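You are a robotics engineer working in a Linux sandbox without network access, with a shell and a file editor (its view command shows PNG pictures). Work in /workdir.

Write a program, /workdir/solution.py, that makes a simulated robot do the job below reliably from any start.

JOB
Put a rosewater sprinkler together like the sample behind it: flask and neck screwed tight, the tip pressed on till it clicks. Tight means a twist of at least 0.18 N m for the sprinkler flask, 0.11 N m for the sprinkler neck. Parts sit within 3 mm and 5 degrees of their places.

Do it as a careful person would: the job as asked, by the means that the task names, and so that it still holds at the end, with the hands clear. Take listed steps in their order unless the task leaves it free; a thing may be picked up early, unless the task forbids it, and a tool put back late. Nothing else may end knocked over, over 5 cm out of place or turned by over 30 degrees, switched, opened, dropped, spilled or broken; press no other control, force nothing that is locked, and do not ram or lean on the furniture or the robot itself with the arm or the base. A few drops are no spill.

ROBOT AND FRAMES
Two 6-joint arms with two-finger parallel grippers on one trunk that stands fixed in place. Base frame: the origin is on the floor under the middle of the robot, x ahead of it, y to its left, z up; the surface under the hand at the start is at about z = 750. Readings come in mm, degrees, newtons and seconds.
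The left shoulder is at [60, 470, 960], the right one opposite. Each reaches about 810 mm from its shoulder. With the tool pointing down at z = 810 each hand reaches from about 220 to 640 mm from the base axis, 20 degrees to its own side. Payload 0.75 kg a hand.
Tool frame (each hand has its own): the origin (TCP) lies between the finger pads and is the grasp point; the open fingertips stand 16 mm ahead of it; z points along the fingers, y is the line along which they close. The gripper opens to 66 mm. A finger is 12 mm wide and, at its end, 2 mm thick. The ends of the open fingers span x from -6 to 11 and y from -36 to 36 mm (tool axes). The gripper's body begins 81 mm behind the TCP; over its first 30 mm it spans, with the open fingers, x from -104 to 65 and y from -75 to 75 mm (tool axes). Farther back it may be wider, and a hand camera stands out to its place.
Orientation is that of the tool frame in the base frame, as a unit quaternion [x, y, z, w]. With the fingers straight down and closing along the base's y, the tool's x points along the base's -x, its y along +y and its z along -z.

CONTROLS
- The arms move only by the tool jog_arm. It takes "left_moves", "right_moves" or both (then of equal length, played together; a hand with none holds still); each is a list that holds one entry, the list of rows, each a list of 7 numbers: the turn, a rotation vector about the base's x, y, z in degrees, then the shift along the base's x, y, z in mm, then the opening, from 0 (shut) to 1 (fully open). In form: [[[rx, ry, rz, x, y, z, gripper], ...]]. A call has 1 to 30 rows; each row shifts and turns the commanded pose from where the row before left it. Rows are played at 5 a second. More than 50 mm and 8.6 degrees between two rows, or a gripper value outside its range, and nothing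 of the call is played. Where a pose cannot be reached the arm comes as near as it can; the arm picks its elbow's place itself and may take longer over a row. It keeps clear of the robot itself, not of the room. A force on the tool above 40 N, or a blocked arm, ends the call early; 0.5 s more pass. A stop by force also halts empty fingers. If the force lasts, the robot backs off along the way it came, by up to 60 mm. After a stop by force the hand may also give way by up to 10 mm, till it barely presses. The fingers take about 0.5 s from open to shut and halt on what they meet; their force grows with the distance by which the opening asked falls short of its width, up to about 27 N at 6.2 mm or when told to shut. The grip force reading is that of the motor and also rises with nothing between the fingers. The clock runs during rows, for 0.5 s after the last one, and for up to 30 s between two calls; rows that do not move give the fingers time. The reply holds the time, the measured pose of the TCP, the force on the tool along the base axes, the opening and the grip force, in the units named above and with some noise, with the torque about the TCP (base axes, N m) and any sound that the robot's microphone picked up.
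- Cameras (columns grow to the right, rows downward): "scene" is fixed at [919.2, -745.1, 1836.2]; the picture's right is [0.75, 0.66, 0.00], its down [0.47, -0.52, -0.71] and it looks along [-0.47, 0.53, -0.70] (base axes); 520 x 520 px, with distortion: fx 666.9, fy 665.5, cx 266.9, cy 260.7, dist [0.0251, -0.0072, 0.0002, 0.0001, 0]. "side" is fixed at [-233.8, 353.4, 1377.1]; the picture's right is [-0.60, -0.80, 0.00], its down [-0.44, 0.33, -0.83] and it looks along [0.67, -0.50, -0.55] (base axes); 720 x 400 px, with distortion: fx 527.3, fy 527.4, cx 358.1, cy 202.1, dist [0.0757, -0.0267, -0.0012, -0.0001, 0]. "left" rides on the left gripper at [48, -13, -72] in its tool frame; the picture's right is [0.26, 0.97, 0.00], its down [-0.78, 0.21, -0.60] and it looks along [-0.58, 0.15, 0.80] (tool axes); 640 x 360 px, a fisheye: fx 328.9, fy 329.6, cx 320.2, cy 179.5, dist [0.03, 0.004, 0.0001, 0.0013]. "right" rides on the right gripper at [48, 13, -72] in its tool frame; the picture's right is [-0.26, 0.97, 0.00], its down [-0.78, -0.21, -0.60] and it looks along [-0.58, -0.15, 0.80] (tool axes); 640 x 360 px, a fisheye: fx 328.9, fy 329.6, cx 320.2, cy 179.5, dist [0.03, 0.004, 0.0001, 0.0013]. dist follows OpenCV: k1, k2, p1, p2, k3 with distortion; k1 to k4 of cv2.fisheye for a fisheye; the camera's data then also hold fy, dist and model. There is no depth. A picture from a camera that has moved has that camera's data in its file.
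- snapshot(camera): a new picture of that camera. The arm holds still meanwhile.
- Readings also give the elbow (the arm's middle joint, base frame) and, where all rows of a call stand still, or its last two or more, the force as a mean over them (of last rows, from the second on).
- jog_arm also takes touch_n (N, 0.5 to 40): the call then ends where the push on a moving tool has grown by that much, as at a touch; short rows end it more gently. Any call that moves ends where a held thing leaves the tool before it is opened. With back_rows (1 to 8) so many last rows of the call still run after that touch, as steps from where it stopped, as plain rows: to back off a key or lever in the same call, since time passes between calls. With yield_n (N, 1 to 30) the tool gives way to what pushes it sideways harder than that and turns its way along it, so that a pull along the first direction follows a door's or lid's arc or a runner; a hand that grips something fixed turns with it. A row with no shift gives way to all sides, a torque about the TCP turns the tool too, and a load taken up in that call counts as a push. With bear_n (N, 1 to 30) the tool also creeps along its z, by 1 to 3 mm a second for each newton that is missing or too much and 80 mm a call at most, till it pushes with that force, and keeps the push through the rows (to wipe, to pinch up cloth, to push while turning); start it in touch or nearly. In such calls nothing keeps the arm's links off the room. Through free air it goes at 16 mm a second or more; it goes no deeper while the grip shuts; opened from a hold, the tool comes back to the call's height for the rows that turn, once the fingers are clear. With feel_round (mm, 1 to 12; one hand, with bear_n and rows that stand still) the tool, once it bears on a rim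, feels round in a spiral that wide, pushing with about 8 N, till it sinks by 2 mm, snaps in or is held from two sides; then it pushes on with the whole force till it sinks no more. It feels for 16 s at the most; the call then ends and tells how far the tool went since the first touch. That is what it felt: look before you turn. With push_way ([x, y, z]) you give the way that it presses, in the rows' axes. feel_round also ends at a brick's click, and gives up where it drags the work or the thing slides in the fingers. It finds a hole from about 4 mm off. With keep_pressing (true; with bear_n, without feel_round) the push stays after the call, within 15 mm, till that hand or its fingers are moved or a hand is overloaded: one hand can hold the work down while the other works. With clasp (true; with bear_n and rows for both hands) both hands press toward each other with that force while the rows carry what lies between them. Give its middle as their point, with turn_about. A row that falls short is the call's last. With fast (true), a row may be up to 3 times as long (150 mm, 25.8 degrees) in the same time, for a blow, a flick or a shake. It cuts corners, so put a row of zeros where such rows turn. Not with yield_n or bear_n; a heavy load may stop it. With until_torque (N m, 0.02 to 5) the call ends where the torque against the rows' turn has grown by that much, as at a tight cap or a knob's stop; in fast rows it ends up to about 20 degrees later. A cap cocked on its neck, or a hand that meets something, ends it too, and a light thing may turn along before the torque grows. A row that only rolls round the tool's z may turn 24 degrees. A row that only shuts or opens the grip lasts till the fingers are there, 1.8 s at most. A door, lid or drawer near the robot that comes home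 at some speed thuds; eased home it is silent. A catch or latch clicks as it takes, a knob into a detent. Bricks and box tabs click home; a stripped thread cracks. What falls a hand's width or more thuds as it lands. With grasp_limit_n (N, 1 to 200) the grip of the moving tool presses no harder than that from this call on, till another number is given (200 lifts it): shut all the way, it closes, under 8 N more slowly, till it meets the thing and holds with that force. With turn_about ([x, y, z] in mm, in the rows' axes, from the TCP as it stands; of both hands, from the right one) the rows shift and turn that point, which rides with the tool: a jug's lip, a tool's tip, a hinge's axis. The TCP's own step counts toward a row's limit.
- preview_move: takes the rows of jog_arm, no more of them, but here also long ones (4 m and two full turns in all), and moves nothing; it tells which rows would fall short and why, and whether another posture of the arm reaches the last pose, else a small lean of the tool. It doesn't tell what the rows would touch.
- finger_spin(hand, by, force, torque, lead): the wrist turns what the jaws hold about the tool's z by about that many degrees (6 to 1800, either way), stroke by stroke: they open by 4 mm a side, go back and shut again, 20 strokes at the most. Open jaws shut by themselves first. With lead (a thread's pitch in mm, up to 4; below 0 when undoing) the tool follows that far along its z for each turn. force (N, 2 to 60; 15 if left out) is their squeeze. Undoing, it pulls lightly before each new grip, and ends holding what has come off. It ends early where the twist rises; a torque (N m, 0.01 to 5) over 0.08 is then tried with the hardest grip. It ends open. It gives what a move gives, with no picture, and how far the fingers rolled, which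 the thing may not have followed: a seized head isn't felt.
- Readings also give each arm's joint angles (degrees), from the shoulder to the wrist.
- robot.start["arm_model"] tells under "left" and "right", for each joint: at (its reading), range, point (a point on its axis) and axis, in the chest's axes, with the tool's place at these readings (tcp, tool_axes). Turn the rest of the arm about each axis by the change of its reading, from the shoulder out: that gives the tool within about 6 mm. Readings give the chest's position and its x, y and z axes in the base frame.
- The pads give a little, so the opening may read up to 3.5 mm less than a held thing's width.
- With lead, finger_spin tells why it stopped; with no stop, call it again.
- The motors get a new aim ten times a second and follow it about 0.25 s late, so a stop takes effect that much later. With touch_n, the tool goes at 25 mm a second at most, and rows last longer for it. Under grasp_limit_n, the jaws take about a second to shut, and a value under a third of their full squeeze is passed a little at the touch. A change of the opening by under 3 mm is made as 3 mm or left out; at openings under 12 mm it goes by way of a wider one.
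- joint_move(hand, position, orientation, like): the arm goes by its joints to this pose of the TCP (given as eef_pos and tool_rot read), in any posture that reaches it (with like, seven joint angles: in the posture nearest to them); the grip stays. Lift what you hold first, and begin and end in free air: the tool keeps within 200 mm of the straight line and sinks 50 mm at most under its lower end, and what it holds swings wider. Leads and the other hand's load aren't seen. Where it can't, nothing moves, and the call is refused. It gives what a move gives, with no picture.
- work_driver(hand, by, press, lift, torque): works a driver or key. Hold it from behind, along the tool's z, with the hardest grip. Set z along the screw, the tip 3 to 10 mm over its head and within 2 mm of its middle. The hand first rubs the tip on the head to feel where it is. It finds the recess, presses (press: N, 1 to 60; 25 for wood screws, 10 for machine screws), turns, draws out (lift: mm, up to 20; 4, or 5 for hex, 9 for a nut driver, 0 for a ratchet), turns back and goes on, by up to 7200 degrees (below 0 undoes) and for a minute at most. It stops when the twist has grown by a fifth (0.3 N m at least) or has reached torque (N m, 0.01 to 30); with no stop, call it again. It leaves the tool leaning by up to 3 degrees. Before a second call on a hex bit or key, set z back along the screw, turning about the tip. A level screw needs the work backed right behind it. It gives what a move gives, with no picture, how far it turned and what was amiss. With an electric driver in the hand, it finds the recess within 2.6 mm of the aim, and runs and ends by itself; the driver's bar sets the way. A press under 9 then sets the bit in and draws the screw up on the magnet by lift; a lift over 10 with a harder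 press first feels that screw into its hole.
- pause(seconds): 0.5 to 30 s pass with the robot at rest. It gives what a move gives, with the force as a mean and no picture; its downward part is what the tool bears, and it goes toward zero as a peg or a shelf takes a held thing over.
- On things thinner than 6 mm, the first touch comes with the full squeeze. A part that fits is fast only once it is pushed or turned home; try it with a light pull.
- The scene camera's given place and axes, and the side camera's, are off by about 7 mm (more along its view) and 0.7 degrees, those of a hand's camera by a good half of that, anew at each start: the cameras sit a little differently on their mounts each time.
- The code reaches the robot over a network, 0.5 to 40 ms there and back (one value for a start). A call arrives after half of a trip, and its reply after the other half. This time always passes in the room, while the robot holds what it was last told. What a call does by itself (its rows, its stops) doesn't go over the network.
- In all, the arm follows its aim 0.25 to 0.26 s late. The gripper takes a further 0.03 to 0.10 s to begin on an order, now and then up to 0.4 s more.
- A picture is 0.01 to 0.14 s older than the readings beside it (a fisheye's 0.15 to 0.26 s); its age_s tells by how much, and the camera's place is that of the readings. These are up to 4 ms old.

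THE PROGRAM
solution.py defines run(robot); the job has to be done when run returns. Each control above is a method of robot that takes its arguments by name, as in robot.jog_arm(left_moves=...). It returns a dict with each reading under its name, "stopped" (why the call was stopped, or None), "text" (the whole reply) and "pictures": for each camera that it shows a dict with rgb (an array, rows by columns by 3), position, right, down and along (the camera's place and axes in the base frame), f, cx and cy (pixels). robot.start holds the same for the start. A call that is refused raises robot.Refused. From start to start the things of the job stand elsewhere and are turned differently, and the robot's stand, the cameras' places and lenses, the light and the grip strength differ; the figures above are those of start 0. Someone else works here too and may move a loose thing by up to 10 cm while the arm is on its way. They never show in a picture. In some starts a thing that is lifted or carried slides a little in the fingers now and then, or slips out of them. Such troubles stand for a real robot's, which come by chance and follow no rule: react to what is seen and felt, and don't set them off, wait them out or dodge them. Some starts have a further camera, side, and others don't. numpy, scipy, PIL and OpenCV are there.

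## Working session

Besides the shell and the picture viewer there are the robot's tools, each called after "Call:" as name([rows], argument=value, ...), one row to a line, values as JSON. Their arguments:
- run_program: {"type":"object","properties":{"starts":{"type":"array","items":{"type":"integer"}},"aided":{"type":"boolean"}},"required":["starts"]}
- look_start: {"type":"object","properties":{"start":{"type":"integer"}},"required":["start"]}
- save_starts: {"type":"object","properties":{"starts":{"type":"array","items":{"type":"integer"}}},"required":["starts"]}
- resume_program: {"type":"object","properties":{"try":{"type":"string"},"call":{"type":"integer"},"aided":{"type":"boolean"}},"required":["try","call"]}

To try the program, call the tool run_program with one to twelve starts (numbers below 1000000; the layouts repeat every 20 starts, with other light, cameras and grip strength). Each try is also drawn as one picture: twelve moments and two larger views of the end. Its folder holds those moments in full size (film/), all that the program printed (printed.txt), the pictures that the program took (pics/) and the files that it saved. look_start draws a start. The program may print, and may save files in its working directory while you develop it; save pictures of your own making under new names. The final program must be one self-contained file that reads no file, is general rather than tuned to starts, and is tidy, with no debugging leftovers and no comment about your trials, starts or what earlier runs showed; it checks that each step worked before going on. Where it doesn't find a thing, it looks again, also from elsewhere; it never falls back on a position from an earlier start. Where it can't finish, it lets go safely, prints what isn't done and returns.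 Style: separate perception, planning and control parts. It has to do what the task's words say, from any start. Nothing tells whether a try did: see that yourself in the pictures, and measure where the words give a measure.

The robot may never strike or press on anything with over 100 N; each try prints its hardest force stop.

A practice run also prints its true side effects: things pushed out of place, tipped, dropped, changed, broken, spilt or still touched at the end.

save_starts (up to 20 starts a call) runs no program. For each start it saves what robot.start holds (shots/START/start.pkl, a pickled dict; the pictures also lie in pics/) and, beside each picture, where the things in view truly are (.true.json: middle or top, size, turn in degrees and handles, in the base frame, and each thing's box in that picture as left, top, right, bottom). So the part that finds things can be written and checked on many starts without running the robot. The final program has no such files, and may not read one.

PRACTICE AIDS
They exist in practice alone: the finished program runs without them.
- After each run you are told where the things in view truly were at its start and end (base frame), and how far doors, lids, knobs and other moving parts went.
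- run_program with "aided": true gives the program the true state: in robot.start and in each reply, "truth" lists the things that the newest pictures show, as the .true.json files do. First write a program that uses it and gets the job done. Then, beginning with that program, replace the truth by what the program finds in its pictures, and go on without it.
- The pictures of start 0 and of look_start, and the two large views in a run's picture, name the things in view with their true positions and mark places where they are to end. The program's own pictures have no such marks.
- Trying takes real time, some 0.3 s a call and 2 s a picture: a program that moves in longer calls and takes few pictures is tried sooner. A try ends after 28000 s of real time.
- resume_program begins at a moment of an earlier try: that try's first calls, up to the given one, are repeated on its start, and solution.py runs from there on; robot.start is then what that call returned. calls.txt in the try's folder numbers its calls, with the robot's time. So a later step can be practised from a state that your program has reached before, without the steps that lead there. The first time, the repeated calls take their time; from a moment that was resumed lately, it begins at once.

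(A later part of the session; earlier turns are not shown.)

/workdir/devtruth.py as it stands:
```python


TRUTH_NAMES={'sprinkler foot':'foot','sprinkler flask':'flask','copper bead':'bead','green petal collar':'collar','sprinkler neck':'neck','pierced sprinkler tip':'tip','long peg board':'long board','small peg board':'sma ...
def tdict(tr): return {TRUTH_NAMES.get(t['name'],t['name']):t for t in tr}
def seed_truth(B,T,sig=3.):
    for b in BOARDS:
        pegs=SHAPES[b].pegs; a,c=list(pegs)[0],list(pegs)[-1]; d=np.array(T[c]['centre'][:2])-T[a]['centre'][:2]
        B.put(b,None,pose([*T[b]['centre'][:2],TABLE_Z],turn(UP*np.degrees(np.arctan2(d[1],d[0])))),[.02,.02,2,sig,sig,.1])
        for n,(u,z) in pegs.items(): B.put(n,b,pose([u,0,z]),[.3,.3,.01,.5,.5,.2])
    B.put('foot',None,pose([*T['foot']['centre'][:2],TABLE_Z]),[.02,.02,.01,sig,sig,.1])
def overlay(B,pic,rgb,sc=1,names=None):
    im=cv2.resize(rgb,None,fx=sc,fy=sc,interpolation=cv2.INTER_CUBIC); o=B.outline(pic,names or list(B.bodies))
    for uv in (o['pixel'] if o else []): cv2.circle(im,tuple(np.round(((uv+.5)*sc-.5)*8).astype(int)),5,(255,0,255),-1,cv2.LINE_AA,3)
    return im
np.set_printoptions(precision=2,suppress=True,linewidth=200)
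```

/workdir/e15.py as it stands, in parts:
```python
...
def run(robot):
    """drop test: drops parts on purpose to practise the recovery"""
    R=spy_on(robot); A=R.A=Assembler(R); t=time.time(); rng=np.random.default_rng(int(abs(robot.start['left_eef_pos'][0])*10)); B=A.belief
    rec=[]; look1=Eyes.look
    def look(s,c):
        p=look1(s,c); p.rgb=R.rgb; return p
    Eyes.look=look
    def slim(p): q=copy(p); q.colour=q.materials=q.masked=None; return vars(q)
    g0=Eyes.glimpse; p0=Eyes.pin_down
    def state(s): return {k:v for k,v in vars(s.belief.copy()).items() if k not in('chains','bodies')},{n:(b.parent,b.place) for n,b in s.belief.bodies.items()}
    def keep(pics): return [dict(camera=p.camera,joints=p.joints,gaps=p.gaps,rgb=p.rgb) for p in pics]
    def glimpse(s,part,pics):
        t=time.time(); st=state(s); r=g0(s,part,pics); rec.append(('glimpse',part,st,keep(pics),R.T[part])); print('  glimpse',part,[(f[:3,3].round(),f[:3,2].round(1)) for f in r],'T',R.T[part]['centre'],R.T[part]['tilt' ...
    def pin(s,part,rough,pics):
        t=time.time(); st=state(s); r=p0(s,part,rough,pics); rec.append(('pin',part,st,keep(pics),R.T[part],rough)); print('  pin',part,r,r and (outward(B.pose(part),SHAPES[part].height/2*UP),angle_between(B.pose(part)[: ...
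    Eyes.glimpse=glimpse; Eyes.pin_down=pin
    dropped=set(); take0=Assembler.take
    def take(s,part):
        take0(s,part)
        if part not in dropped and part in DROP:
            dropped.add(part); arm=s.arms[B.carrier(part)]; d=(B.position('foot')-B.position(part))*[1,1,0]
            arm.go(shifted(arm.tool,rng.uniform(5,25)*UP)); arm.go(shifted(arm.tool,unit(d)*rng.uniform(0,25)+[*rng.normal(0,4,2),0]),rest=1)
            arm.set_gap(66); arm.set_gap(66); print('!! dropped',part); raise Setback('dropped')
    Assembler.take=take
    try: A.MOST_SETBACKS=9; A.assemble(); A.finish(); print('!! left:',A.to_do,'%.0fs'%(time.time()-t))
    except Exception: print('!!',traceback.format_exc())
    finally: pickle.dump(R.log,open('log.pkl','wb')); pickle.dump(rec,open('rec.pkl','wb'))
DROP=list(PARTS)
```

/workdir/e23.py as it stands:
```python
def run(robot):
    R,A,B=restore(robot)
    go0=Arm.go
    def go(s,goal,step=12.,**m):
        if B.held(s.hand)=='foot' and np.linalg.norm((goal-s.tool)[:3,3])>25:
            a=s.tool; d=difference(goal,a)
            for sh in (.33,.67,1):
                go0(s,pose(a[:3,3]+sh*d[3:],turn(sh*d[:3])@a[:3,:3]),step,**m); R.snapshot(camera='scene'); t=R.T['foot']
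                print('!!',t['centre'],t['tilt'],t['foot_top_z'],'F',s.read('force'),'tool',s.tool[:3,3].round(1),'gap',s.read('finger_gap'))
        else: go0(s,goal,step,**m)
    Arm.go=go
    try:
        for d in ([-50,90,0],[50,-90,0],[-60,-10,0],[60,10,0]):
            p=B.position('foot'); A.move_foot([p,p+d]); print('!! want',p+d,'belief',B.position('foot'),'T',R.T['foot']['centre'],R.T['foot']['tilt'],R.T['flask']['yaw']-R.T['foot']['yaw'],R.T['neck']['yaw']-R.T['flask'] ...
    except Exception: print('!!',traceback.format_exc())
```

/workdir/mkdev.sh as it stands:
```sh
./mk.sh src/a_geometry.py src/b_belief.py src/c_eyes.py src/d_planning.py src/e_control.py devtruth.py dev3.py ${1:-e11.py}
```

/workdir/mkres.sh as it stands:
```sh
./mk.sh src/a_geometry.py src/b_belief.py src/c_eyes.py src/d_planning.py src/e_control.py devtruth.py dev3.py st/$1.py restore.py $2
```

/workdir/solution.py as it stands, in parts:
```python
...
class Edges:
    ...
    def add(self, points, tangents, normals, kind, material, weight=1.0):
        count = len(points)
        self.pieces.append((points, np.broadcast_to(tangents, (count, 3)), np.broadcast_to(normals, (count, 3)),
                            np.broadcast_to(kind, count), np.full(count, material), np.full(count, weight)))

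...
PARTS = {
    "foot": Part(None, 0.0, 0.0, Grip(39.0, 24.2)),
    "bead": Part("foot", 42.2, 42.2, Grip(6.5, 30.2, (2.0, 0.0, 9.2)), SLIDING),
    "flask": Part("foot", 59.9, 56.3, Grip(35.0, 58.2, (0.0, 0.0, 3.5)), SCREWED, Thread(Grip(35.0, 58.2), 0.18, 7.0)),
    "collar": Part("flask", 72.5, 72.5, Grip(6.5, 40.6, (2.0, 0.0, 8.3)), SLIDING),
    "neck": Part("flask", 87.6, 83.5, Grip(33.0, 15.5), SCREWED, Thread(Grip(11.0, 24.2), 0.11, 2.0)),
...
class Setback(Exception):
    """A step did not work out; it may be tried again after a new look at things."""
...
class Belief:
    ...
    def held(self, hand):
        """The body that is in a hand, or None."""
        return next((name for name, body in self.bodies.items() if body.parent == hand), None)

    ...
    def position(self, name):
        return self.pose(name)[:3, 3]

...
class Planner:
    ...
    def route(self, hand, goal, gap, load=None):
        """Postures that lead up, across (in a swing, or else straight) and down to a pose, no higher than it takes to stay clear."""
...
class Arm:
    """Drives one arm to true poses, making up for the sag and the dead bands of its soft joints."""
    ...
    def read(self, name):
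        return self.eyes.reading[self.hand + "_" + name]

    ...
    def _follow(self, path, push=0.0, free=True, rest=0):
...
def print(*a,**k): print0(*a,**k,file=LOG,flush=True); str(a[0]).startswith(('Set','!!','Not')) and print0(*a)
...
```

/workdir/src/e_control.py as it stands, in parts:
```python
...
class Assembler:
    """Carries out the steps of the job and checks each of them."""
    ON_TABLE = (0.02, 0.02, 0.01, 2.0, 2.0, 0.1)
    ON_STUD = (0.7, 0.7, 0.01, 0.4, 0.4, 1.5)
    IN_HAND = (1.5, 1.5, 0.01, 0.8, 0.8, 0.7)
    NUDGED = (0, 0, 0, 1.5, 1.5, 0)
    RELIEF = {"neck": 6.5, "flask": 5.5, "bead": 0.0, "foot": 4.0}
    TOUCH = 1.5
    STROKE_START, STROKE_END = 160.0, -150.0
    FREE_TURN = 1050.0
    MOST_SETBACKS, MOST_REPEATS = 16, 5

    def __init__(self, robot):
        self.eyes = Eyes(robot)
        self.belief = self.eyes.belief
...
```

Call:
resume_program(try="048_start30", call=455, aided=true)

```text
start 30: the program ran to its end; ended at 822 s after 95 calls; force stops 0; side effects: none; picture: runs/053_start30/film.png
truly, at the start (base frame, mm): sprinkler foot middle [452.0, 0.0, 783.0], turned 108.0 degrees; copper bead middle [398.0, -214.0, 777.0], turned 104.0 degrees; green petal collar middle [387.0, 123.0, 775.0], turned 106.0 degrees; sprinkler flask middle [362.0, 209.0, 808.0], turned 106.0 degrees; sprinkler neck middle [413.0, -272.0, 811.0], turned 104.0 degrees; pierced sprinkler tip middle [383.0, -155.0, 776.0], turned 104.0 degrees; long peg board middle [398.0, -214.0, 764.0], turned -76.0 degrees; water jug middle [400.0, -450.0, 855.0], turned -70.0 degrees; small peg board middle [375.0, 166.0, 764.0], turned -74.0 degrees; sample sprinkler middle [539.0, 209.0, 879.0], turned 57.0 degrees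; sample sign middle [609.0, -13.0, 769.0], turned -78.0 degrees
truly, at the end (base frame, mm): sprinkler foot middle [333.0, -38.0, 783.0], turned 81.0 degrees; copper bead middle [334.0, -37.0, 799.0], turned -150.0 degrees; green petal collar middle [333.0, -37.0, 883.0], turned 84.0 degrees; sprinkler flask middle [333.0, -38.0, 852.0], turned -11.0 degrees; sprinkler neck middle [333.0, -38.0, 938.0], turned 51.0 degrees; pierced sprinkler tip middle [385.0, -155.0, 776.0], turned 104.0 degrees; long peg board middle [399.0, -213.0, 764.0], turned -76.0 degrees; small peg board middle [374.0, 166.0, 764.0], turned -74.0 degrees; sample sprinkler middle [539.0, 209.0, 879.0], turned 57.0 degrees; sample sign middle [609.0, -13.0, 769.0], turned -78.0 degrees; water jug middle [400.0, -450.0, 855.0], turned -70.0 degrees
!! [319.0, -4.0, 798.0] 2 [763.0, 833.0] F [-5.9, -9.6, -11.2] tool [319.8 -12.9 946.5] gap 14.3
!! [303.0, 24.0, 798.0] 1 [764.0, 832.0] F [-4.7, -12.0, -11.5] tool [305.   17.5 946.3] gap 14.3
!! [287.0, 52.0, 800.0] 1 [766.0, 834.0] F [-5.6, -14.2, -12.4] tool [288.5  46.6 948.6] gap 14.3
!! want [290.21  47.16 749.94] belief [286.3   41.78 750.  ] T [283.0, 44.0, 783.0] 0 -93.0 63.0
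!! [298.0, 24.0, 784.0] 1 [750.0, 819.0] F [8.6, 15.3, -11.2] tool [300.7  17.  933.4] gap 14.3
!! [316.0, -9.0, 784.0] 1 [750.0, 818.0] F [7.4, 14.1, -10.4] tool [318.6 -15.1 933. ] gap 14.3
!! [334.0, -40.0, 784.0] 1 [750.0, 818.0] F [8.5, 12.6, -10.1] tool [335.8 -45.1 933. ] gap 14.3
!! want [336.3  -48.22 750.  ] belief [336.88 -42.12 750.  ] T [334.0, -39.0, 783.0] 0 -92.0 62.0
!! [317.0, -40.0, 784.0] 0 [750.0, 817.0] F [10.2, 13.8, -9.7] tool [318.6 -43.5 932.4] gap 14.3
!! [295.0, -41.0, 784.0] 0 [750.0, 818.0] F [8.4, 14.0, -10.2] tool [297.  -44.7 932.6] gap 14.3
!! [274.0, -45.0, 785.0] 0 [751.0, 818.0] F [7.2, 12.9, -10.9] tool [276.9 -48.1 933.3] gap 14.3
!! want [276.88 -52.12 750.  ] belief [276.87 -48.41 750.  ] T [274.0, -46.0, 783.0] 0 -92.0 62.0
!! [294.0, -40.0, 797.0] 1 [762.0, 831.0] F [-5.8, -10.4, -11.1] tool [294.9 -46.2 945.3] gap 14.4
!! [314.0, -38.0, 797.0] 1 [763.0, 831.0] F [-6.8, -10.0, -11.8] tool [316.  -42.6 945.7] gap 14.4
!! [334.0, -35.0, 797.0] 0 [764.0, 831.0] F [-7.5, -10.6, -13.1] tool [335.5 -40.1 945.9] gap 14.4
!! want [336.87 -38.41 750.  ] belief [336.53 -40.04 750.  ] T [333.0, -38.0, 783.0] 0 -92.0 62.0
```

```bash
cd /workdir && export OMP_NUM_THREADS=1; sed -i 's/"neck": 6.5, "flask": 5.5/"neck": 6.0, "flask": 5.2/' src/e_control.py; python state.py 048_start30 88; sed -i "s/,R.T\['flask'\]\['yaw'\]-R.T\['foot'\]\['yaw'\],R.T\['neck'\]\['yaw'\]-R.T\['flask'\]\['yaw'\]//" e23.py; ./mkres.sh 048_start30_299 e23.py
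```

```text
(no output)
```

Call:
resume_program(try="048_start30", call=299, aided=true)

```text
start 30: the program ran to its end; ended at 613 s after 95 calls; force stops 0; side effects: none; picture: runs/054_start30/film.png
truly, at the start (base frame, mm): sprinkler foot middle [452.0, 0.0, 783.0], turned 108.0 degrees; copper bead middle [398.0, -214.0, 777.0], turned 104.0 degrees; green petal collar middle [387.0, 123.0, 775.0], turned 106.0 degrees; sprinkler flask middle [362.0, 209.0, 808.0], turned 106.0 degrees; sprinkler neck middle [413.0, -272.0, 811.0], turned 104.0 degrees; pierced sprinkler tip middle [383.0, -155.0, 776.0], turned 104.0 degrees; long peg board middle [398.0, -214.0, 764.0], turned -76.0 degrees; water jug middle [400.0, -450.0, 855.0], turned -70.0 degrees; small peg board middle [375.0, 166.0, 764.0], turned -74.0 degrees; sample sprinkler middle [539.0, 209.0, 879.0], turned 57.0 degrees; sample sign middle [609.0, -13.0, 769.0], turned -78.0 degrees
truly, at the end (base frame, mm): sprinkler foot middle [335.0, -38.0, 783.0], turned 105.0 degrees; copper bead middle [336.0, -37.0, 799.0], turned -126.0 degrees; green petal collar middle [336.0, -37.0, 883.0], turned 110.0 degrees; sprinkler flask middle [335.0, -38.0, 852.0], turned 14.0 degrees; sprinkler neck middle [414.0, -271.0, 811.0], turned 104.0 degrees; pierced sprinkler tip middle [385.0, -155.0, 776.0], turned 104.0 degrees; long peg board middle [399.0, -213.0, 764.0], turned -76.0 degrees; small peg board middle [374.0, 166.0, 764.0], turned -74.0 degrees; sample sign middle [609.0, -13.0, 769.0], turned -78.0 degrees; sample sprinkler middle [539.0, 209.0, 879.0], turned 57.0 degrees; water jug middle [400.0, -450.0, 855.0], turned -70.0 degrees
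!! [321.0, -6.0, 800.0] 1 [766.0, 835.0] F [-5.9, -10.5, -9.9] tool [322.6  -9.6 860.8] gap 56.1
!! [303.0, 25.0, 799.0] 1 [764.0, 833.0] F [-5.6, -10.8, -8.8] tool [305.3  21.1 859.2] gap 56.1
!! [287.0, 54.0, 798.0] 1 [764.0, 832.0] F [-8.0, -16.0, -8.6] tool [289.1  50.5 858.6] gap 56.1
!! want [289.41  47.65 749.94] belief [288.49  47.25 749.99] T [285.0, 49.0, 783.0] 0
!! [299.0, 22.0, 784.0] 0 [750.0, 817.0] F [6.8, 16.3, -8.5] tool [300.9  19.9 844. ] gap 55.9
!! [317.0, -7.0, 784.0] 0 [750.0, 817.0] F [8.9, 14.0, -9.2] tool [319.2  -9.6 844. ] gap 55.9
!! [334.0, -38.0, 784.0] 0 [750.0, 817.0] F [7.3, 11.9, -10.6] tool [335.8 -40.2 843.9] gap 55.9
!! want [338.49 -42.75 749.99] belief [337.9  -41.01 749.99] T [335.0, -39.0, 783.0] 0
!! [317.0, -38.0, 784.0] 0 [750.0, 818.0] F [6.9, 9.5, -6.2] tool [319.5 -40.4 845.3] gap 56.4
!! [297.0, -42.0, 784.0] 0 [750.0, 818.0] F [6.6, 11.7, -5.7] tool [299.6 -44.4 845.2] gap 56.4
!! [277.0, -45.0, 784.0] 0 [750.0, 817.0] F [6.2, 11.2, -5.7] tool [279.8 -47.3 845.1] gap 56.4
!! want [277.9  -51.01 749.99] belief [279.21 -48.22 749.99] T [276.0, -46.0, 783.0] 0
!! [298.0, -42.0, 794.0] 1 [760.0, 829.0] F [-5.9, -9.0, -8.7] tool [299.8 -44.8 854.8] gap 56.0
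!! [318.0, -38.0, 796.0] 1 [761.0, 830.0] F [-6.9, -10.3, -9.4] tool [319.5 -41.1 855.8] gap 56.0
!! [337.0, -34.0, 796.0] 1 [761.0, 831.0] F [-7.2, -9.7, -9.2] tool [338.6 -37.4 856.6] gap 56.0
!! want [339.21 -38.22 749.99] belief [338.54 -39.87 749.99] T [335.0, -38.0, 783.0] 0
```

```bash
cd /workdir && ./mkres.sh 048_start30_88 e23.py
```

```text
(no output)
```

Call:
resume_program(try="048_start30", call=88, aided=true)

```text
start 30: the program ran to its end; ended at 311 s after 101 calls; force stops 0; side effects: none; picture: runs/055_start30/film.png
truly, at the start (base frame, mm): sprinkler foot middle [452.0, 0.0, 783.0], turned 108.0 degrees; copper bead middle [398.0, -214.0, 777.0], turned 104.0 degrees; green petal collar middle [387.0, 123.0, 775.0], turned 106.0 degrees; sprinkler flask middle [362.0, 209.0, 808.0], turned 106.0 degrees; sprinkler neck middle [413.0, -272.0, 811.0], turned 104.0 degrees; pierced sprinkler tip middle [383.0, -155.0, 776.0], turned 104.0 degrees; long peg board middle [398.0, -214.0, 764.0], turned -76.0 degrees; water jug middle [400.0, -450.0, 855.0], turned -70.0 degrees; small peg board middle [375.0, 166.0, 764.0], turned -74.0 degrees; sample sprinkler middle [539.0, 209.0, 879.0], turned 57.0 degrees; sample sign middle [609.0, -13.0, 769.0], turned -78.0 degrees
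truly, at the end (base frame, mm): sprinkler foot middle [336.0, -37.0, 783.0], turned 98.0 degrees; copper bead middle [336.0, -37.0, 799.0], turned -135.0 degrees; green petal collar middle [387.0, 123.0, 775.0], turned 106.0 degrees; sprinkler flask middle [362.0, 209.0, 808.0], turned 106.0 degrees; sprinkler neck middle [414.0, -271.0, 811.0], turned 104.0 degrees; pierced sprinkler tip middle [385.0, -155.0, 776.0], turned 104.0 degrees; long peg board middle [399.0, -213.0, 764.0], turned -76.0 degrees; small peg board middle [375.0, 166.0, 764.0], turned -74.0 degrees; sample sign middle [609.0, -13.0, 769.0], turned -78.0 degrees; sample sprinkler middle [539.0, 209.0, 879.0], turned 57.0 degrees; water jug middle [400.0, -450.0, 855.0], turned -70.0 degrees; white paper wrapper middle [721.0, 172.0, 751.0], its own corners [[725.0, 147.0, 750.0], [744.0, 183.0, 750.0], [717.0, 197.0, 750.0], [699.0, 162.0, 750.0]], 100% lying open
!! [321.0, -12.0, 784.0] 0 [750.0, 817.0] F [6.0, -12.2, -4.3] tool [323.1 -12.8 809. ] gap 29.1
!! [305.0, 18.0, 783.0] 0 [750.0, 817.0] F [5.7, -10.0, -3.5] tool [306.4  17.9 810. ] gap 29.1
!! [289.0, 47.0, 783.0] 0 [750.0, 817.0] F [5.6, -9.5, -3.8] tool [291.   46.6 812.2] gap 29.1
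!! want [289.47  48.7  750.  ] belief [291.12  46.04 750.01] T [289.0, 48.0, 783.0] 0
!! [305.0, 20.0, 783.0] 0 [750.0, 817.0] F [-6.3, 9.1, 4.1] tool [307.8  16.8 808.5] gap 29.1
!! [321.0, -11.0, 783.0] 0 [750.0, 817.0] F [-5.8, 9.9, 4.5] tool [324.5 -13.9 808.7] gap 29.1
!! [337.0, -40.0, 783.0] 0 [750.0, 817.0] F [-7.2, 11.8, 4.2] tool [340.8 -43.1 808.7] gap 29.1
!! want [341.12 -43.96 750.01] belief [340.21 -43.99 750.  ] T [338.0, -41.0, 783.0] 0
!! [326.0, -45.0, 783.0] 0 [750.0, 817.0] F [8.3, 9.8, -2.8] tool [328.2 -46.2 807.9] gap 29.1
!! [306.0, -48.0, 783.0] 0 [750.0, 817.0] F [7.3, 8.1, -5.4] tool [308.3 -48.9 809. ] gap 29.1
!! [285.0, -52.0, 783.0] 0 [750.0, 817.0] F [7.3, 8.5, -4.0] tool [287.2 -52.6 808.7] gap 29.1
!! want [280.21 -53.99 750.  ] belief [285.6  -54.72 750.01] T [285.0, -52.0, 783.0] 0
!! [296.0, -46.0, 783.0] 0 [750.0, 817.0] F [-7.9, -9.2, 3.5] tool [299.8 -46.5 807.2] gap 29.1
!! [314.0, -41.0, 783.0] 0 [750.0, 817.0] F [-8.6, -8.9, 3.5] tool [318.4 -41.4 807.1] gap 29.1
!! [335.0, -37.0, 783.0] 0 [750.0, 817.0] F [-8.1, -8.2, 2.0] tool [339.4 -37.9 807.1] gap 29.1
!! want [345.6  -44.72 750.01] belief [338.18 -39.63 750.01] T [336.0, -37.0, 783.0] 0
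```

```bash
cd /workdir && export OMP_NUM_THREADS=1; python - <<'EOF'
s=open('e15.py').read()
i=s.index("    dropped=set()"); j=s.index("    try: A.MOST")
s=s[:i]+'''    dropped=set(); travel0=Arm.travel
    def travel(s,goal,load=None):
        part=B.held(s.hand)
        if part in DROP and part not in dropped:
            dropped.add(part); path=s.planner.route(s.hand,goal,s.read('finger_gap'),load)
            k=int(np.clip(rng.uniform(.25,1.15)*len(path),1,len(path)-1)); s._follow(path[:k]); s.opening=1.; p=B.position(part); s._follow(path[k:],rest=2)
            print('!! dropped',part,'from',(p-B.position('foot')).round()); raise Setback('dropped '+part)
        travel0(s,goal,load)
    Arm.travel=travel
'''+s[j:].replace('MOST_SETBACKS=9','MOST_SETBACKS=16').replace("DROP=list(PARTS)","DROP=list(PARTS)[1:]")
open('e24.py','w').write(s)
EOF
./mkdev.sh e24.py; tail -22 solution.py
```

```text
    def slim(p): q=copy(p); q.colour=q.materials=q.masked=None; return vars(q)
    g0=Eyes.glimpse; p0=Eyes.pin_down
    def state(s): return {k:v for k,v in vars(s.belief.copy()).items() if k not in('chains','bodies')},{n:(b.parent,b.place) for n,b in s.belief.bodies.items()}
    def keep(pics): return [dict(camera=p.camera,joints=p.joints,gaps=p.gaps,rgb=p.rgb) for p in pics]
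    def glimpse(s,part,pics):
        t=time.time(); st=state(s); r=g0(s,part,pics); rec.append(('glimpse',part,st,keep(pics),R.T[part])); print('  glimpse',part,[(f[:3,3].round(),f[:3,2].round(1)) for f in r],'T',R.T[part]['centre'],R.T[part]['tilt'],'%.0fs'%(time.time()-t)); return r
    def pin(s,part,rough,pics):
        t=time.time(); st=state(s); r=p0(s,part,rough,pics); rec.append(('pin',part,st,keep(pics),R.T[part],rough)); print('  pin',part,r,r and (outward(B.pose(part),SHAPES[part].height/2*UP),angle_between(B.pose(part)[:3,2],UP)),'T',R.T[part]['centre'],R.T[part]['tilt'],'%.0fs'%(time.time()-t)); return r
    Eyes.glimpse=glimpse; Eyes.pin_down=pin
    dropped=set(); travel0=Arm.travel
    def travel(s,goal,load=None):
        part=B.held(s.hand)
        if part in DROP and part not in dropped:
            dropped.add(part); path=s.planner.route(s.hand,goal,s.read('finger_gap'),load)
            k=int(np.clip(rng.uniform(.25,1.15)*len(path),1,len(path)-1)); s._follow(path[:k]); s.opening=1.; p=B.position(part); s._follow(path[k:],rest=2)
            print('!! dropped',part,'from',(p-B.position('foot')).round()); raise Setback('dropped '+part)
        travel0(s,goal,load)
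    Arm.travel=travel
    try: A.MOST_SETBACKS=16; A.assemble(); A.finish(); print('!! left:',A.to_do,'%.0fs'%(time.time()-t))
    except Exception: print('!!',traceback.format_exc())
    finally: pickle.dump(R.log,open('log.pkl','wb')); pickle.dump(rec,open('rec.pkl','wb'))
DROP=list(PARTS)[1:]
```

Call:
run_program(starts=[1,2,3,4,5,6], aided=true)

```text
start 1: the program ran to its end; ended at 875 s after 339 calls; force stops 0; side effects: sp bulb on the floor; sp bulb is still touched; picture: runs/056_start1/film.png
truly, at the start (base frame, mm): sprinkler foot middle [459.0, 1.0, 783.0], turned 78.0 degrees; copper bead middle [362.0, -175.0, 777.0], turned 117.0 degrees; green petal collar middle [389.0, 184.0, 775.0], turned 70.0 degrees; sprinkler flask middle [420.0, 269.0, 808.0], turned 70.0 degrees; sprinkler neck middle [389.0, -228.0, 811.0], turned 117.0 degrees; pierced sprinkler tip middle [335.0, -121.0, 776.0], turned 117.0 degrees; long peg board middle [362.0, -175.0, 764.0], turned -63.0 degrees; small peg board middle [404.0, 227.0, 764.0], turned -110.0 degrees; water jug middle [400.0, -400.0, 855.0], turned -70.0 degrees; sample sprinkler middle [629.0, 205.0, 879.0], turned 91.0 degrees; sample sign middle [582.0, 54.0, 769.0], turned -120.0 degrees
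truly, at the end (base frame, mm): sprinkler foot middle [353.0, 48.0, 783.0], turned 90.0 degrees; copper bead middle [353.0, 47.0, 799.0], turned 94.0 degrees; green petal collar middle [388.0, 186.0, 775.0], turned 72.0 degrees; sprinkler flask middle [103.0, 147.0, 71.0], turned 99.0 degrees; sprinkler neck middle [390.0, -228.0, 811.0], turned 117.0 degrees; pierced sprinkler tip middle [336.0, -121.0, 776.0], turned 117.0 degrees; water jug middle [400.0, -400.0, 855.0], turned -70.0 degrees; small peg board middle [402.0, 228.0, 764.0], turned -109.0 degrees; long peg board middle [363.0, -174.0, 764.0], turned -63.0 degrees
!! dropped bead from [  21. -135.   69.]
Setback: dropped bead.
!! dropped flask from [ 3.  9. 91.]
Setback: dropped flask.
Setback: the flask is not found.
Setback: the flask is not found.
Setback: the flask is not found.
Setback: the flask is not found.
Setback: the flask is not found.
!! left: ['flask', 'collar', 'neck', 'tip'] 516s

start 2: the program ran to its end; ended at 1309 s after 468 calls; force stops 0; side effects: none; picture: runs/056_start2/film.png
truly, at the start (base frame, mm): sprinkler foot middle [459.0, 79.0, 783.0], turned 96.0 degrees; copper bead middle [368.0, -118.0, 777.0], turned 116.0 degrees; green petal collar middle [406.0, 200.0, 775.0], turned 77.0 degrees; sprinkler flask middle [427.0, 287.0, 808.0], turned 77.0 degrees; sprinkler neck middle [395.0, -172.0, 811.0], turned 116.0 degrees; pierced sprinkler tip middle [341.0, -64.0, 776.0], turned 116.0 degrees; long peg board middle [368.0, -118.0, 764.0], turned -64.0 degrees; water jug middle [400.0, -350.0, 855.0], turned -70.0 degrees; small peg board middle [417.0, 244.0, 764.0], turned -103.0 degrees; sample sprinkler middle [592.0, 290.0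, 879.0], turned 84.0 degrees; sample sign middle [534.0, 130.0, 769.0], turned -80.0 degrees
truly, at the end (base frame, mm): sprinkler foot middle [333.0, 66.0, 783.0], turned 136.0 degrees; copper bead middle [332.0, 66.0, 799.0], turned -131.0 degrees; green petal collar middle [406.0, 201.0, 775.0], turned 81.0 degrees; sprinkler flask middle [498.0, 123.0, 776.0], turned 48.0 degrees; sprinkler neck middle [395.0, -171.0, 811.0], turned 116.0 degrees; pierced sprinkler tip middle [341.0, -64.0, 776.0], turned 115.0 degrees; water jug middle [400.0, -350.0, 855.0], turned -70.0 degrees; small peg board middle [416.0, 244.0, 764.0], turned -103.0 degrees; long peg board middle [369.0, -117.0, 764.0], turned -64.0 degrees; sample sprinkler middle [592.0, 290.0, 879.0], turned 84.0 degrees
Setback: the right arm was stopped: stopped in row 7 (right hand): the held thing left the tool; the commanded pose is now the measured one.
!! dropped bead from [  41. -123.   63.]
Setback: dropped bead.
!! dropped flask from [31. 90. 69.]
Setback: dropped flask.
Setback: no grip for the flask is in reach.
Setback: no grip for the flask is in reach.
Setback: no grip for the flask is in reach.
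Setback: no grip for the flask is in reach.
Setback: no grip for the flask is in reach.
!! left: ['flask', 'collar', 'neck', 'tip'] 774s

start 3: the program ran to its end; ended at 2293 s after 1031 calls; force stops 0; side effects: none; picture: runs/056_start3/film.png
truly, at the start (base frame, mm): sprinkler foot middle [429.0, -29.0, 783.0], turned 103.0 degrees; copper bead middle [374.0, -192.0, 777.0], turned 96.0 degrees; green petal collar middle [332.0, 81.0, 775.0], turned 83.0 degrees; sprinkler flask middle [343.0, 171.0, 808.0], turned 83.0 degrees; sprinkler neck middle [380.0, -251.0, 811.0], turned 96.0 degrees; pierced sprinkler tip middle [368.0, -132.0, 776.0], turned 96.0 degrees; water jug middle [400.0, -450.0, 855.0], turned -70.0 degrees; small peg board middle [338.0, 126.0, 764.0], turned -97.0 degrees; long peg board middle [374.0, -192.0, 764.0], turned -84.0 degrees; sample sign middle [556.0, 58.0, 769.0], turned -68.0 degrees; sample sprinkler middle [654.0, 84.0, 879.0], turned 120.0 degrees
truly, at the end (base frame, mm): sprinkler foot middle [312.0, -13.0, 783.0], turned 75.0 degrees; copper bead middle [312.0, -12.0, 799.0], turned 49.0 degrees; green petal collar middle [312.0, -12.0, 883.0], turned -16.0 degrees; sprinkler flask middle [312.0, -13.0, 852.0], turned 4.0 degrees; sprinkler neck middle [312.0, -13.0, 938.0], turned 31.0 degrees; pierced sprinkler tip middle [111.0, -131.0, 60.0], turned 88.0 degrees; water jug middle [400.0, -450.0, 855.0], turned -70.0 degrees; long peg board middle [374.0, -191.0, 764.0], turned -84.0 degrees; small peg board middle [337.0, 127.0, 764.0], turned -97.0 degrees
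!! dropped bead from [ 18. -41.  81.]
Setback: dropped bead.
!! dropped flask from [-16. 109.  78.]
Setback: dropped flask.
!! dropped collar from [-54. 120. 146.]
Setback: dropped collar.
!! dropped neck from [  12. -109.  112.]
Setback: dropped neck.
!! dropped tip from [-26. -72. 228.]
Setback: dropped tip.
!! slid tip [-1.1 -0.9  2.9] 6deg #782
Setback: the tip does not click.
Setback: the tip is not found.
Setback: no grip for the tip is in reach.
Setback: no grip for the tip is in reach.
Setback: no grip for the tip is in reach.
Setback: no grip for the tip is in reach.
Setback: no grip for the tip is in reach.
!! left: ['tip'] 1337s

start 4: the program ran to its end; ended at 907 s after 350 calls; force stops 0; side effects: none; picture: runs/056_start4/film.png
truly, at the start (base frame, mm): sprinkler foot middle [462.0, -33.0, 783.0], turned 68.0 degrees; copper bead middle [350.0, -215.0, 777.0], turned 111.0 degrees; green petal collar middle [382.0, 145.0, 775.0], turned 57.0 degrees; sprinkler flask middle [432.0, 221.0, 808.0], turned 57.0 degrees; sprinkler neck middle [372.0, -270.0, 811.0], turned 111.0 degrees; pierced sprinkler tip middle [328.0, -159.0, 776.0], turned 111.0 degrees; small peg board middle [407.0, 183.0, 764.0], turned -123.0 degrees; sample sign middle [527.0, 163.0, 769.0], turned -95.0 degrees; long peg board middle [350.0, -215.0, 764.0], turned -69.0 degrees; water jug middle [400.0, -450.0, 855.0], turned -70.0 degrees; sample sprinkler middle [670.0, 55.0, 879.0], turned 70.0 degrees; white paper wrapper middle [721.0, 172.0, 751.0], its own corners [[725.0, 147.0, 750.0], [744.0, 182.0, 750.0], [717.0, 197.0, 750.0], [699.0, 161.0, 750.0]], 100% lying open
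truly, at the end (base frame, mm): sprinkler foot middle [326.0, 26.0, 783.0], turned 43.0 degrees; copper bead middle [326.0, 25.0, 799.0], turned -103.0 degrees; green petal collar middle [384.0, 149.0, 775.0], turned 57.0 degrees; sprinkler flask middle [124.0, 122.0, 74.0], turned -109.0 degrees; sprinkler neck middle [372.0, -270.0, 811.0], turned 112.0 degrees; pierced sprinkler tip middle [328.0, -158.0, 776.0], turned 112.0 degrees; water jug middle [400.0, -450.0, 855.0], turned -70.0 degrees; long peg board middle [350.0, -214.0, 764.0], turned -68.0 degrees; small peg board middle [408.0, 185.0, 764.0], turned -123.0 degrees; sample sign middle [527.0, 163.0, 769.0], turned -95.0 degrees
!! dropped bead from [  4. -28.  87.]
Setback: dropped bead.
!! dropped flask from [ 4.  7. 93.]
Setback: dropped flask.
Setback: the flask is not found.
Setback: the flask is not found.
Setback: the flask is not found.
Setback: the flask is not found.
Setback: the flask is not found.
!! left: ['flask', 'collar', 'neck', 'tip'] 528s

start 5: the program ran to its end; ended at 2777 s after 1221 calls; force stops 0; side effects: none; picture: runs/056_start5/film.png
truly, at the start (base frame, mm): sprinkler foot middle [413.0, -7.0, 783.0], turned 55.0 degrees; copper bead middle [452.0, -173.0, 777.0], turned 100.0 degrees; green petal collar middle [454.0, 113.0, 775.0], turned 87.0 degrees; sprinkler flask middle [458.0, 203.0, 808.0], turned 87.0 degrees; sprinkler neck middle [462.0, -232.0, 811.0], turned 100.0 degrees; pierced sprinkler tip middle [442.0, -114.0, 776.0], turned 100.0 degrees; long peg board middle [452.0, -173.0, 764.0], turned -80.0 degrees; water jug middle [400.0, -450.0, 855.0], turned -70.0 degrees; small peg board middle [456.0, 158.0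, 764.0], turned -93.0 degrees; sample sign middle [548.0, 106.0, 769.0], turned -83.0 degrees; sample sprinkler middle [652.0, 87.0, 879.0], turned 67.0 degrees
truly, at the end (base frame, mm): sprinkler foot middle [317.0, 38.0, 783.0], turned 55.0 degrees; copper bead middle [317.0, 38.0, 799.0], turned -133.0 degrees; green petal collar middle [316.0, 37.0, 883.0], turned 46.0 degrees; sprinkler flask middle [317.0, 38.0, 852.0], turned -169.0 degrees; sprinkler neck middle [317.0, 38.0, 938.0], turned -2.0 degrees; pierced sprinkler tip middle [511.0, -79.0, 763.0], turned 9.0 degrees; water jug middle [400.0, -450.0, 855.0], turned -70.0 degrees; long peg board middle [451.0, -172.0, 764.0], turned -80.0 degrees; small peg board middle [457.0, 158.0, 764.0], turned -92.0 degrees
!! dropped bead from [ 47. -55.  75.]
Setback: dropped bead.
!! dropped flask from [33. 30. 84.]
Setback: dropped flask.
Setback: the flask is not found.
!! slid flask [ 0.   0.2 -0.4] 19deg #286
Setback: the left arm was stopped: stopped in row 6 (left hand): the held thing left the tool; the commanded pose is now the measured one.
Setback: the left arm was stopped: stopped in row 7 (left hand): the held thing left the tool; the commanded pose is now the measured one.
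!! dropped collar from [127.  66. 131.]
Setback: dropped collar.
Setback: no grip for the collar is in reach.
!! dropped neck from [ 74. -58. 121.]
Setback: dropped neck.
!! dropped tip from [ 21. -12. 251.]
Setback: dropped tip.
Setback: no grip for the tip is in reach.
Setback: the tip does not click.
Setback: the tip is not where it was.
Setback: the tip is not where it was.
Setback: the tip is not where it was.
Setback: the tip is not where it was.
Setback: the tip is not where it was.
!! left: ['tip'] 1491s

start 6: the program ran to its end; ended at 2801 s after 1216 calls; force stops 0; side effects: sp rose on the floor; sp collar was dropped, not set down; sp neck was dropped, not set down; picture: runs/056_start6/film.png
truly, at the start (base frame, mm): sprinkler foot middle [417.0, 101.0, 783.0], turned 80.0 degrees; copper bead middle [433.0, -69.0, 777.0], turned 94.0 degrees; green petal collar middle [332.0, 236.0, 775.0], turned 54.0 degrees; sprinkler flask middle [385.0, 309.0, 808.0], turned 54.0 degrees; sprinkler neck middle [437.0, -129.0, 811.0], turned 94.0 degrees; pierced sprinkler tip middle [428.0, -10.0, 776.0], turned 94.0 degrees; long peg board middle [433.0, -69.0, 764.0], turned -86.0 degrees; water jug middle [400.0, -300.0, 855.0], turned -70.0 degrees; small peg board middle [358.0, 273.0, 764.0], turned -126.0 degrees; sample sign middle [551.0, 272.0, 769.0], turned -80.0 degrees; sample sprinkler middle [683.0, 199.0, 879.0], turned 119.0 degrees
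truly, at the end (base frame, mm): sprinkler foot middle [333.0, 62.0, 783.0], turned 72.0 degrees; copper bead middle [333.0, 61.0, 799.0], turned 17.0 degrees; green petal collar middle [334.0, 61.0, 883.0], turned 51.0 degrees; sprinkler flask middle [333.0, 62.0, 852.0], turned 23.0 degrees; sprinkler neck middle [333.0, 62.0, 938.0], turned 120.0 degrees; pierced sprinkler tip middle [238.0, 300.0, 13.0], turned -145.0 degrees; water jug middle [400.0, -300.0, 855.0], turned -70.0 degrees; small peg board middle [357.0, 273.0, 764.0], turned -125.0 degrees; sample sign middle [551.0, 272.0, 769.0], turned -80.0 degrees; long peg board middle [429.0, -68.0, 764.0], turned -86.0 degrees
!! dropped bead from [ 49. -56.  75.]
Setback: dropped bead.
!! dropped flask from [  7. 104.  67.]
Setback: dropped flask.
!! dropped collar from [-16.  44. 153.]
Setback: dropped collar.
!! dropped neck from [  41. -125.  150.]
Setback: dropped neck.
!! dropped tip from [  23. -118.  164.]
Setback: dropped tip.
Setback: the tip is not found.
Setback: the tip is not found.
Setback: the tip is not found.
Setback: no grip for the tip is in reach.
Setback: the tip is not where it was.
Setback: the tip is not where it was.
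Setback: the right hand has no proper grip on the tip.
Setback: the tip is not where it was.
Setback: the tip is not where it was.
Setback: the tip is not where it was.
!! left: ['tip'] 1499s
```

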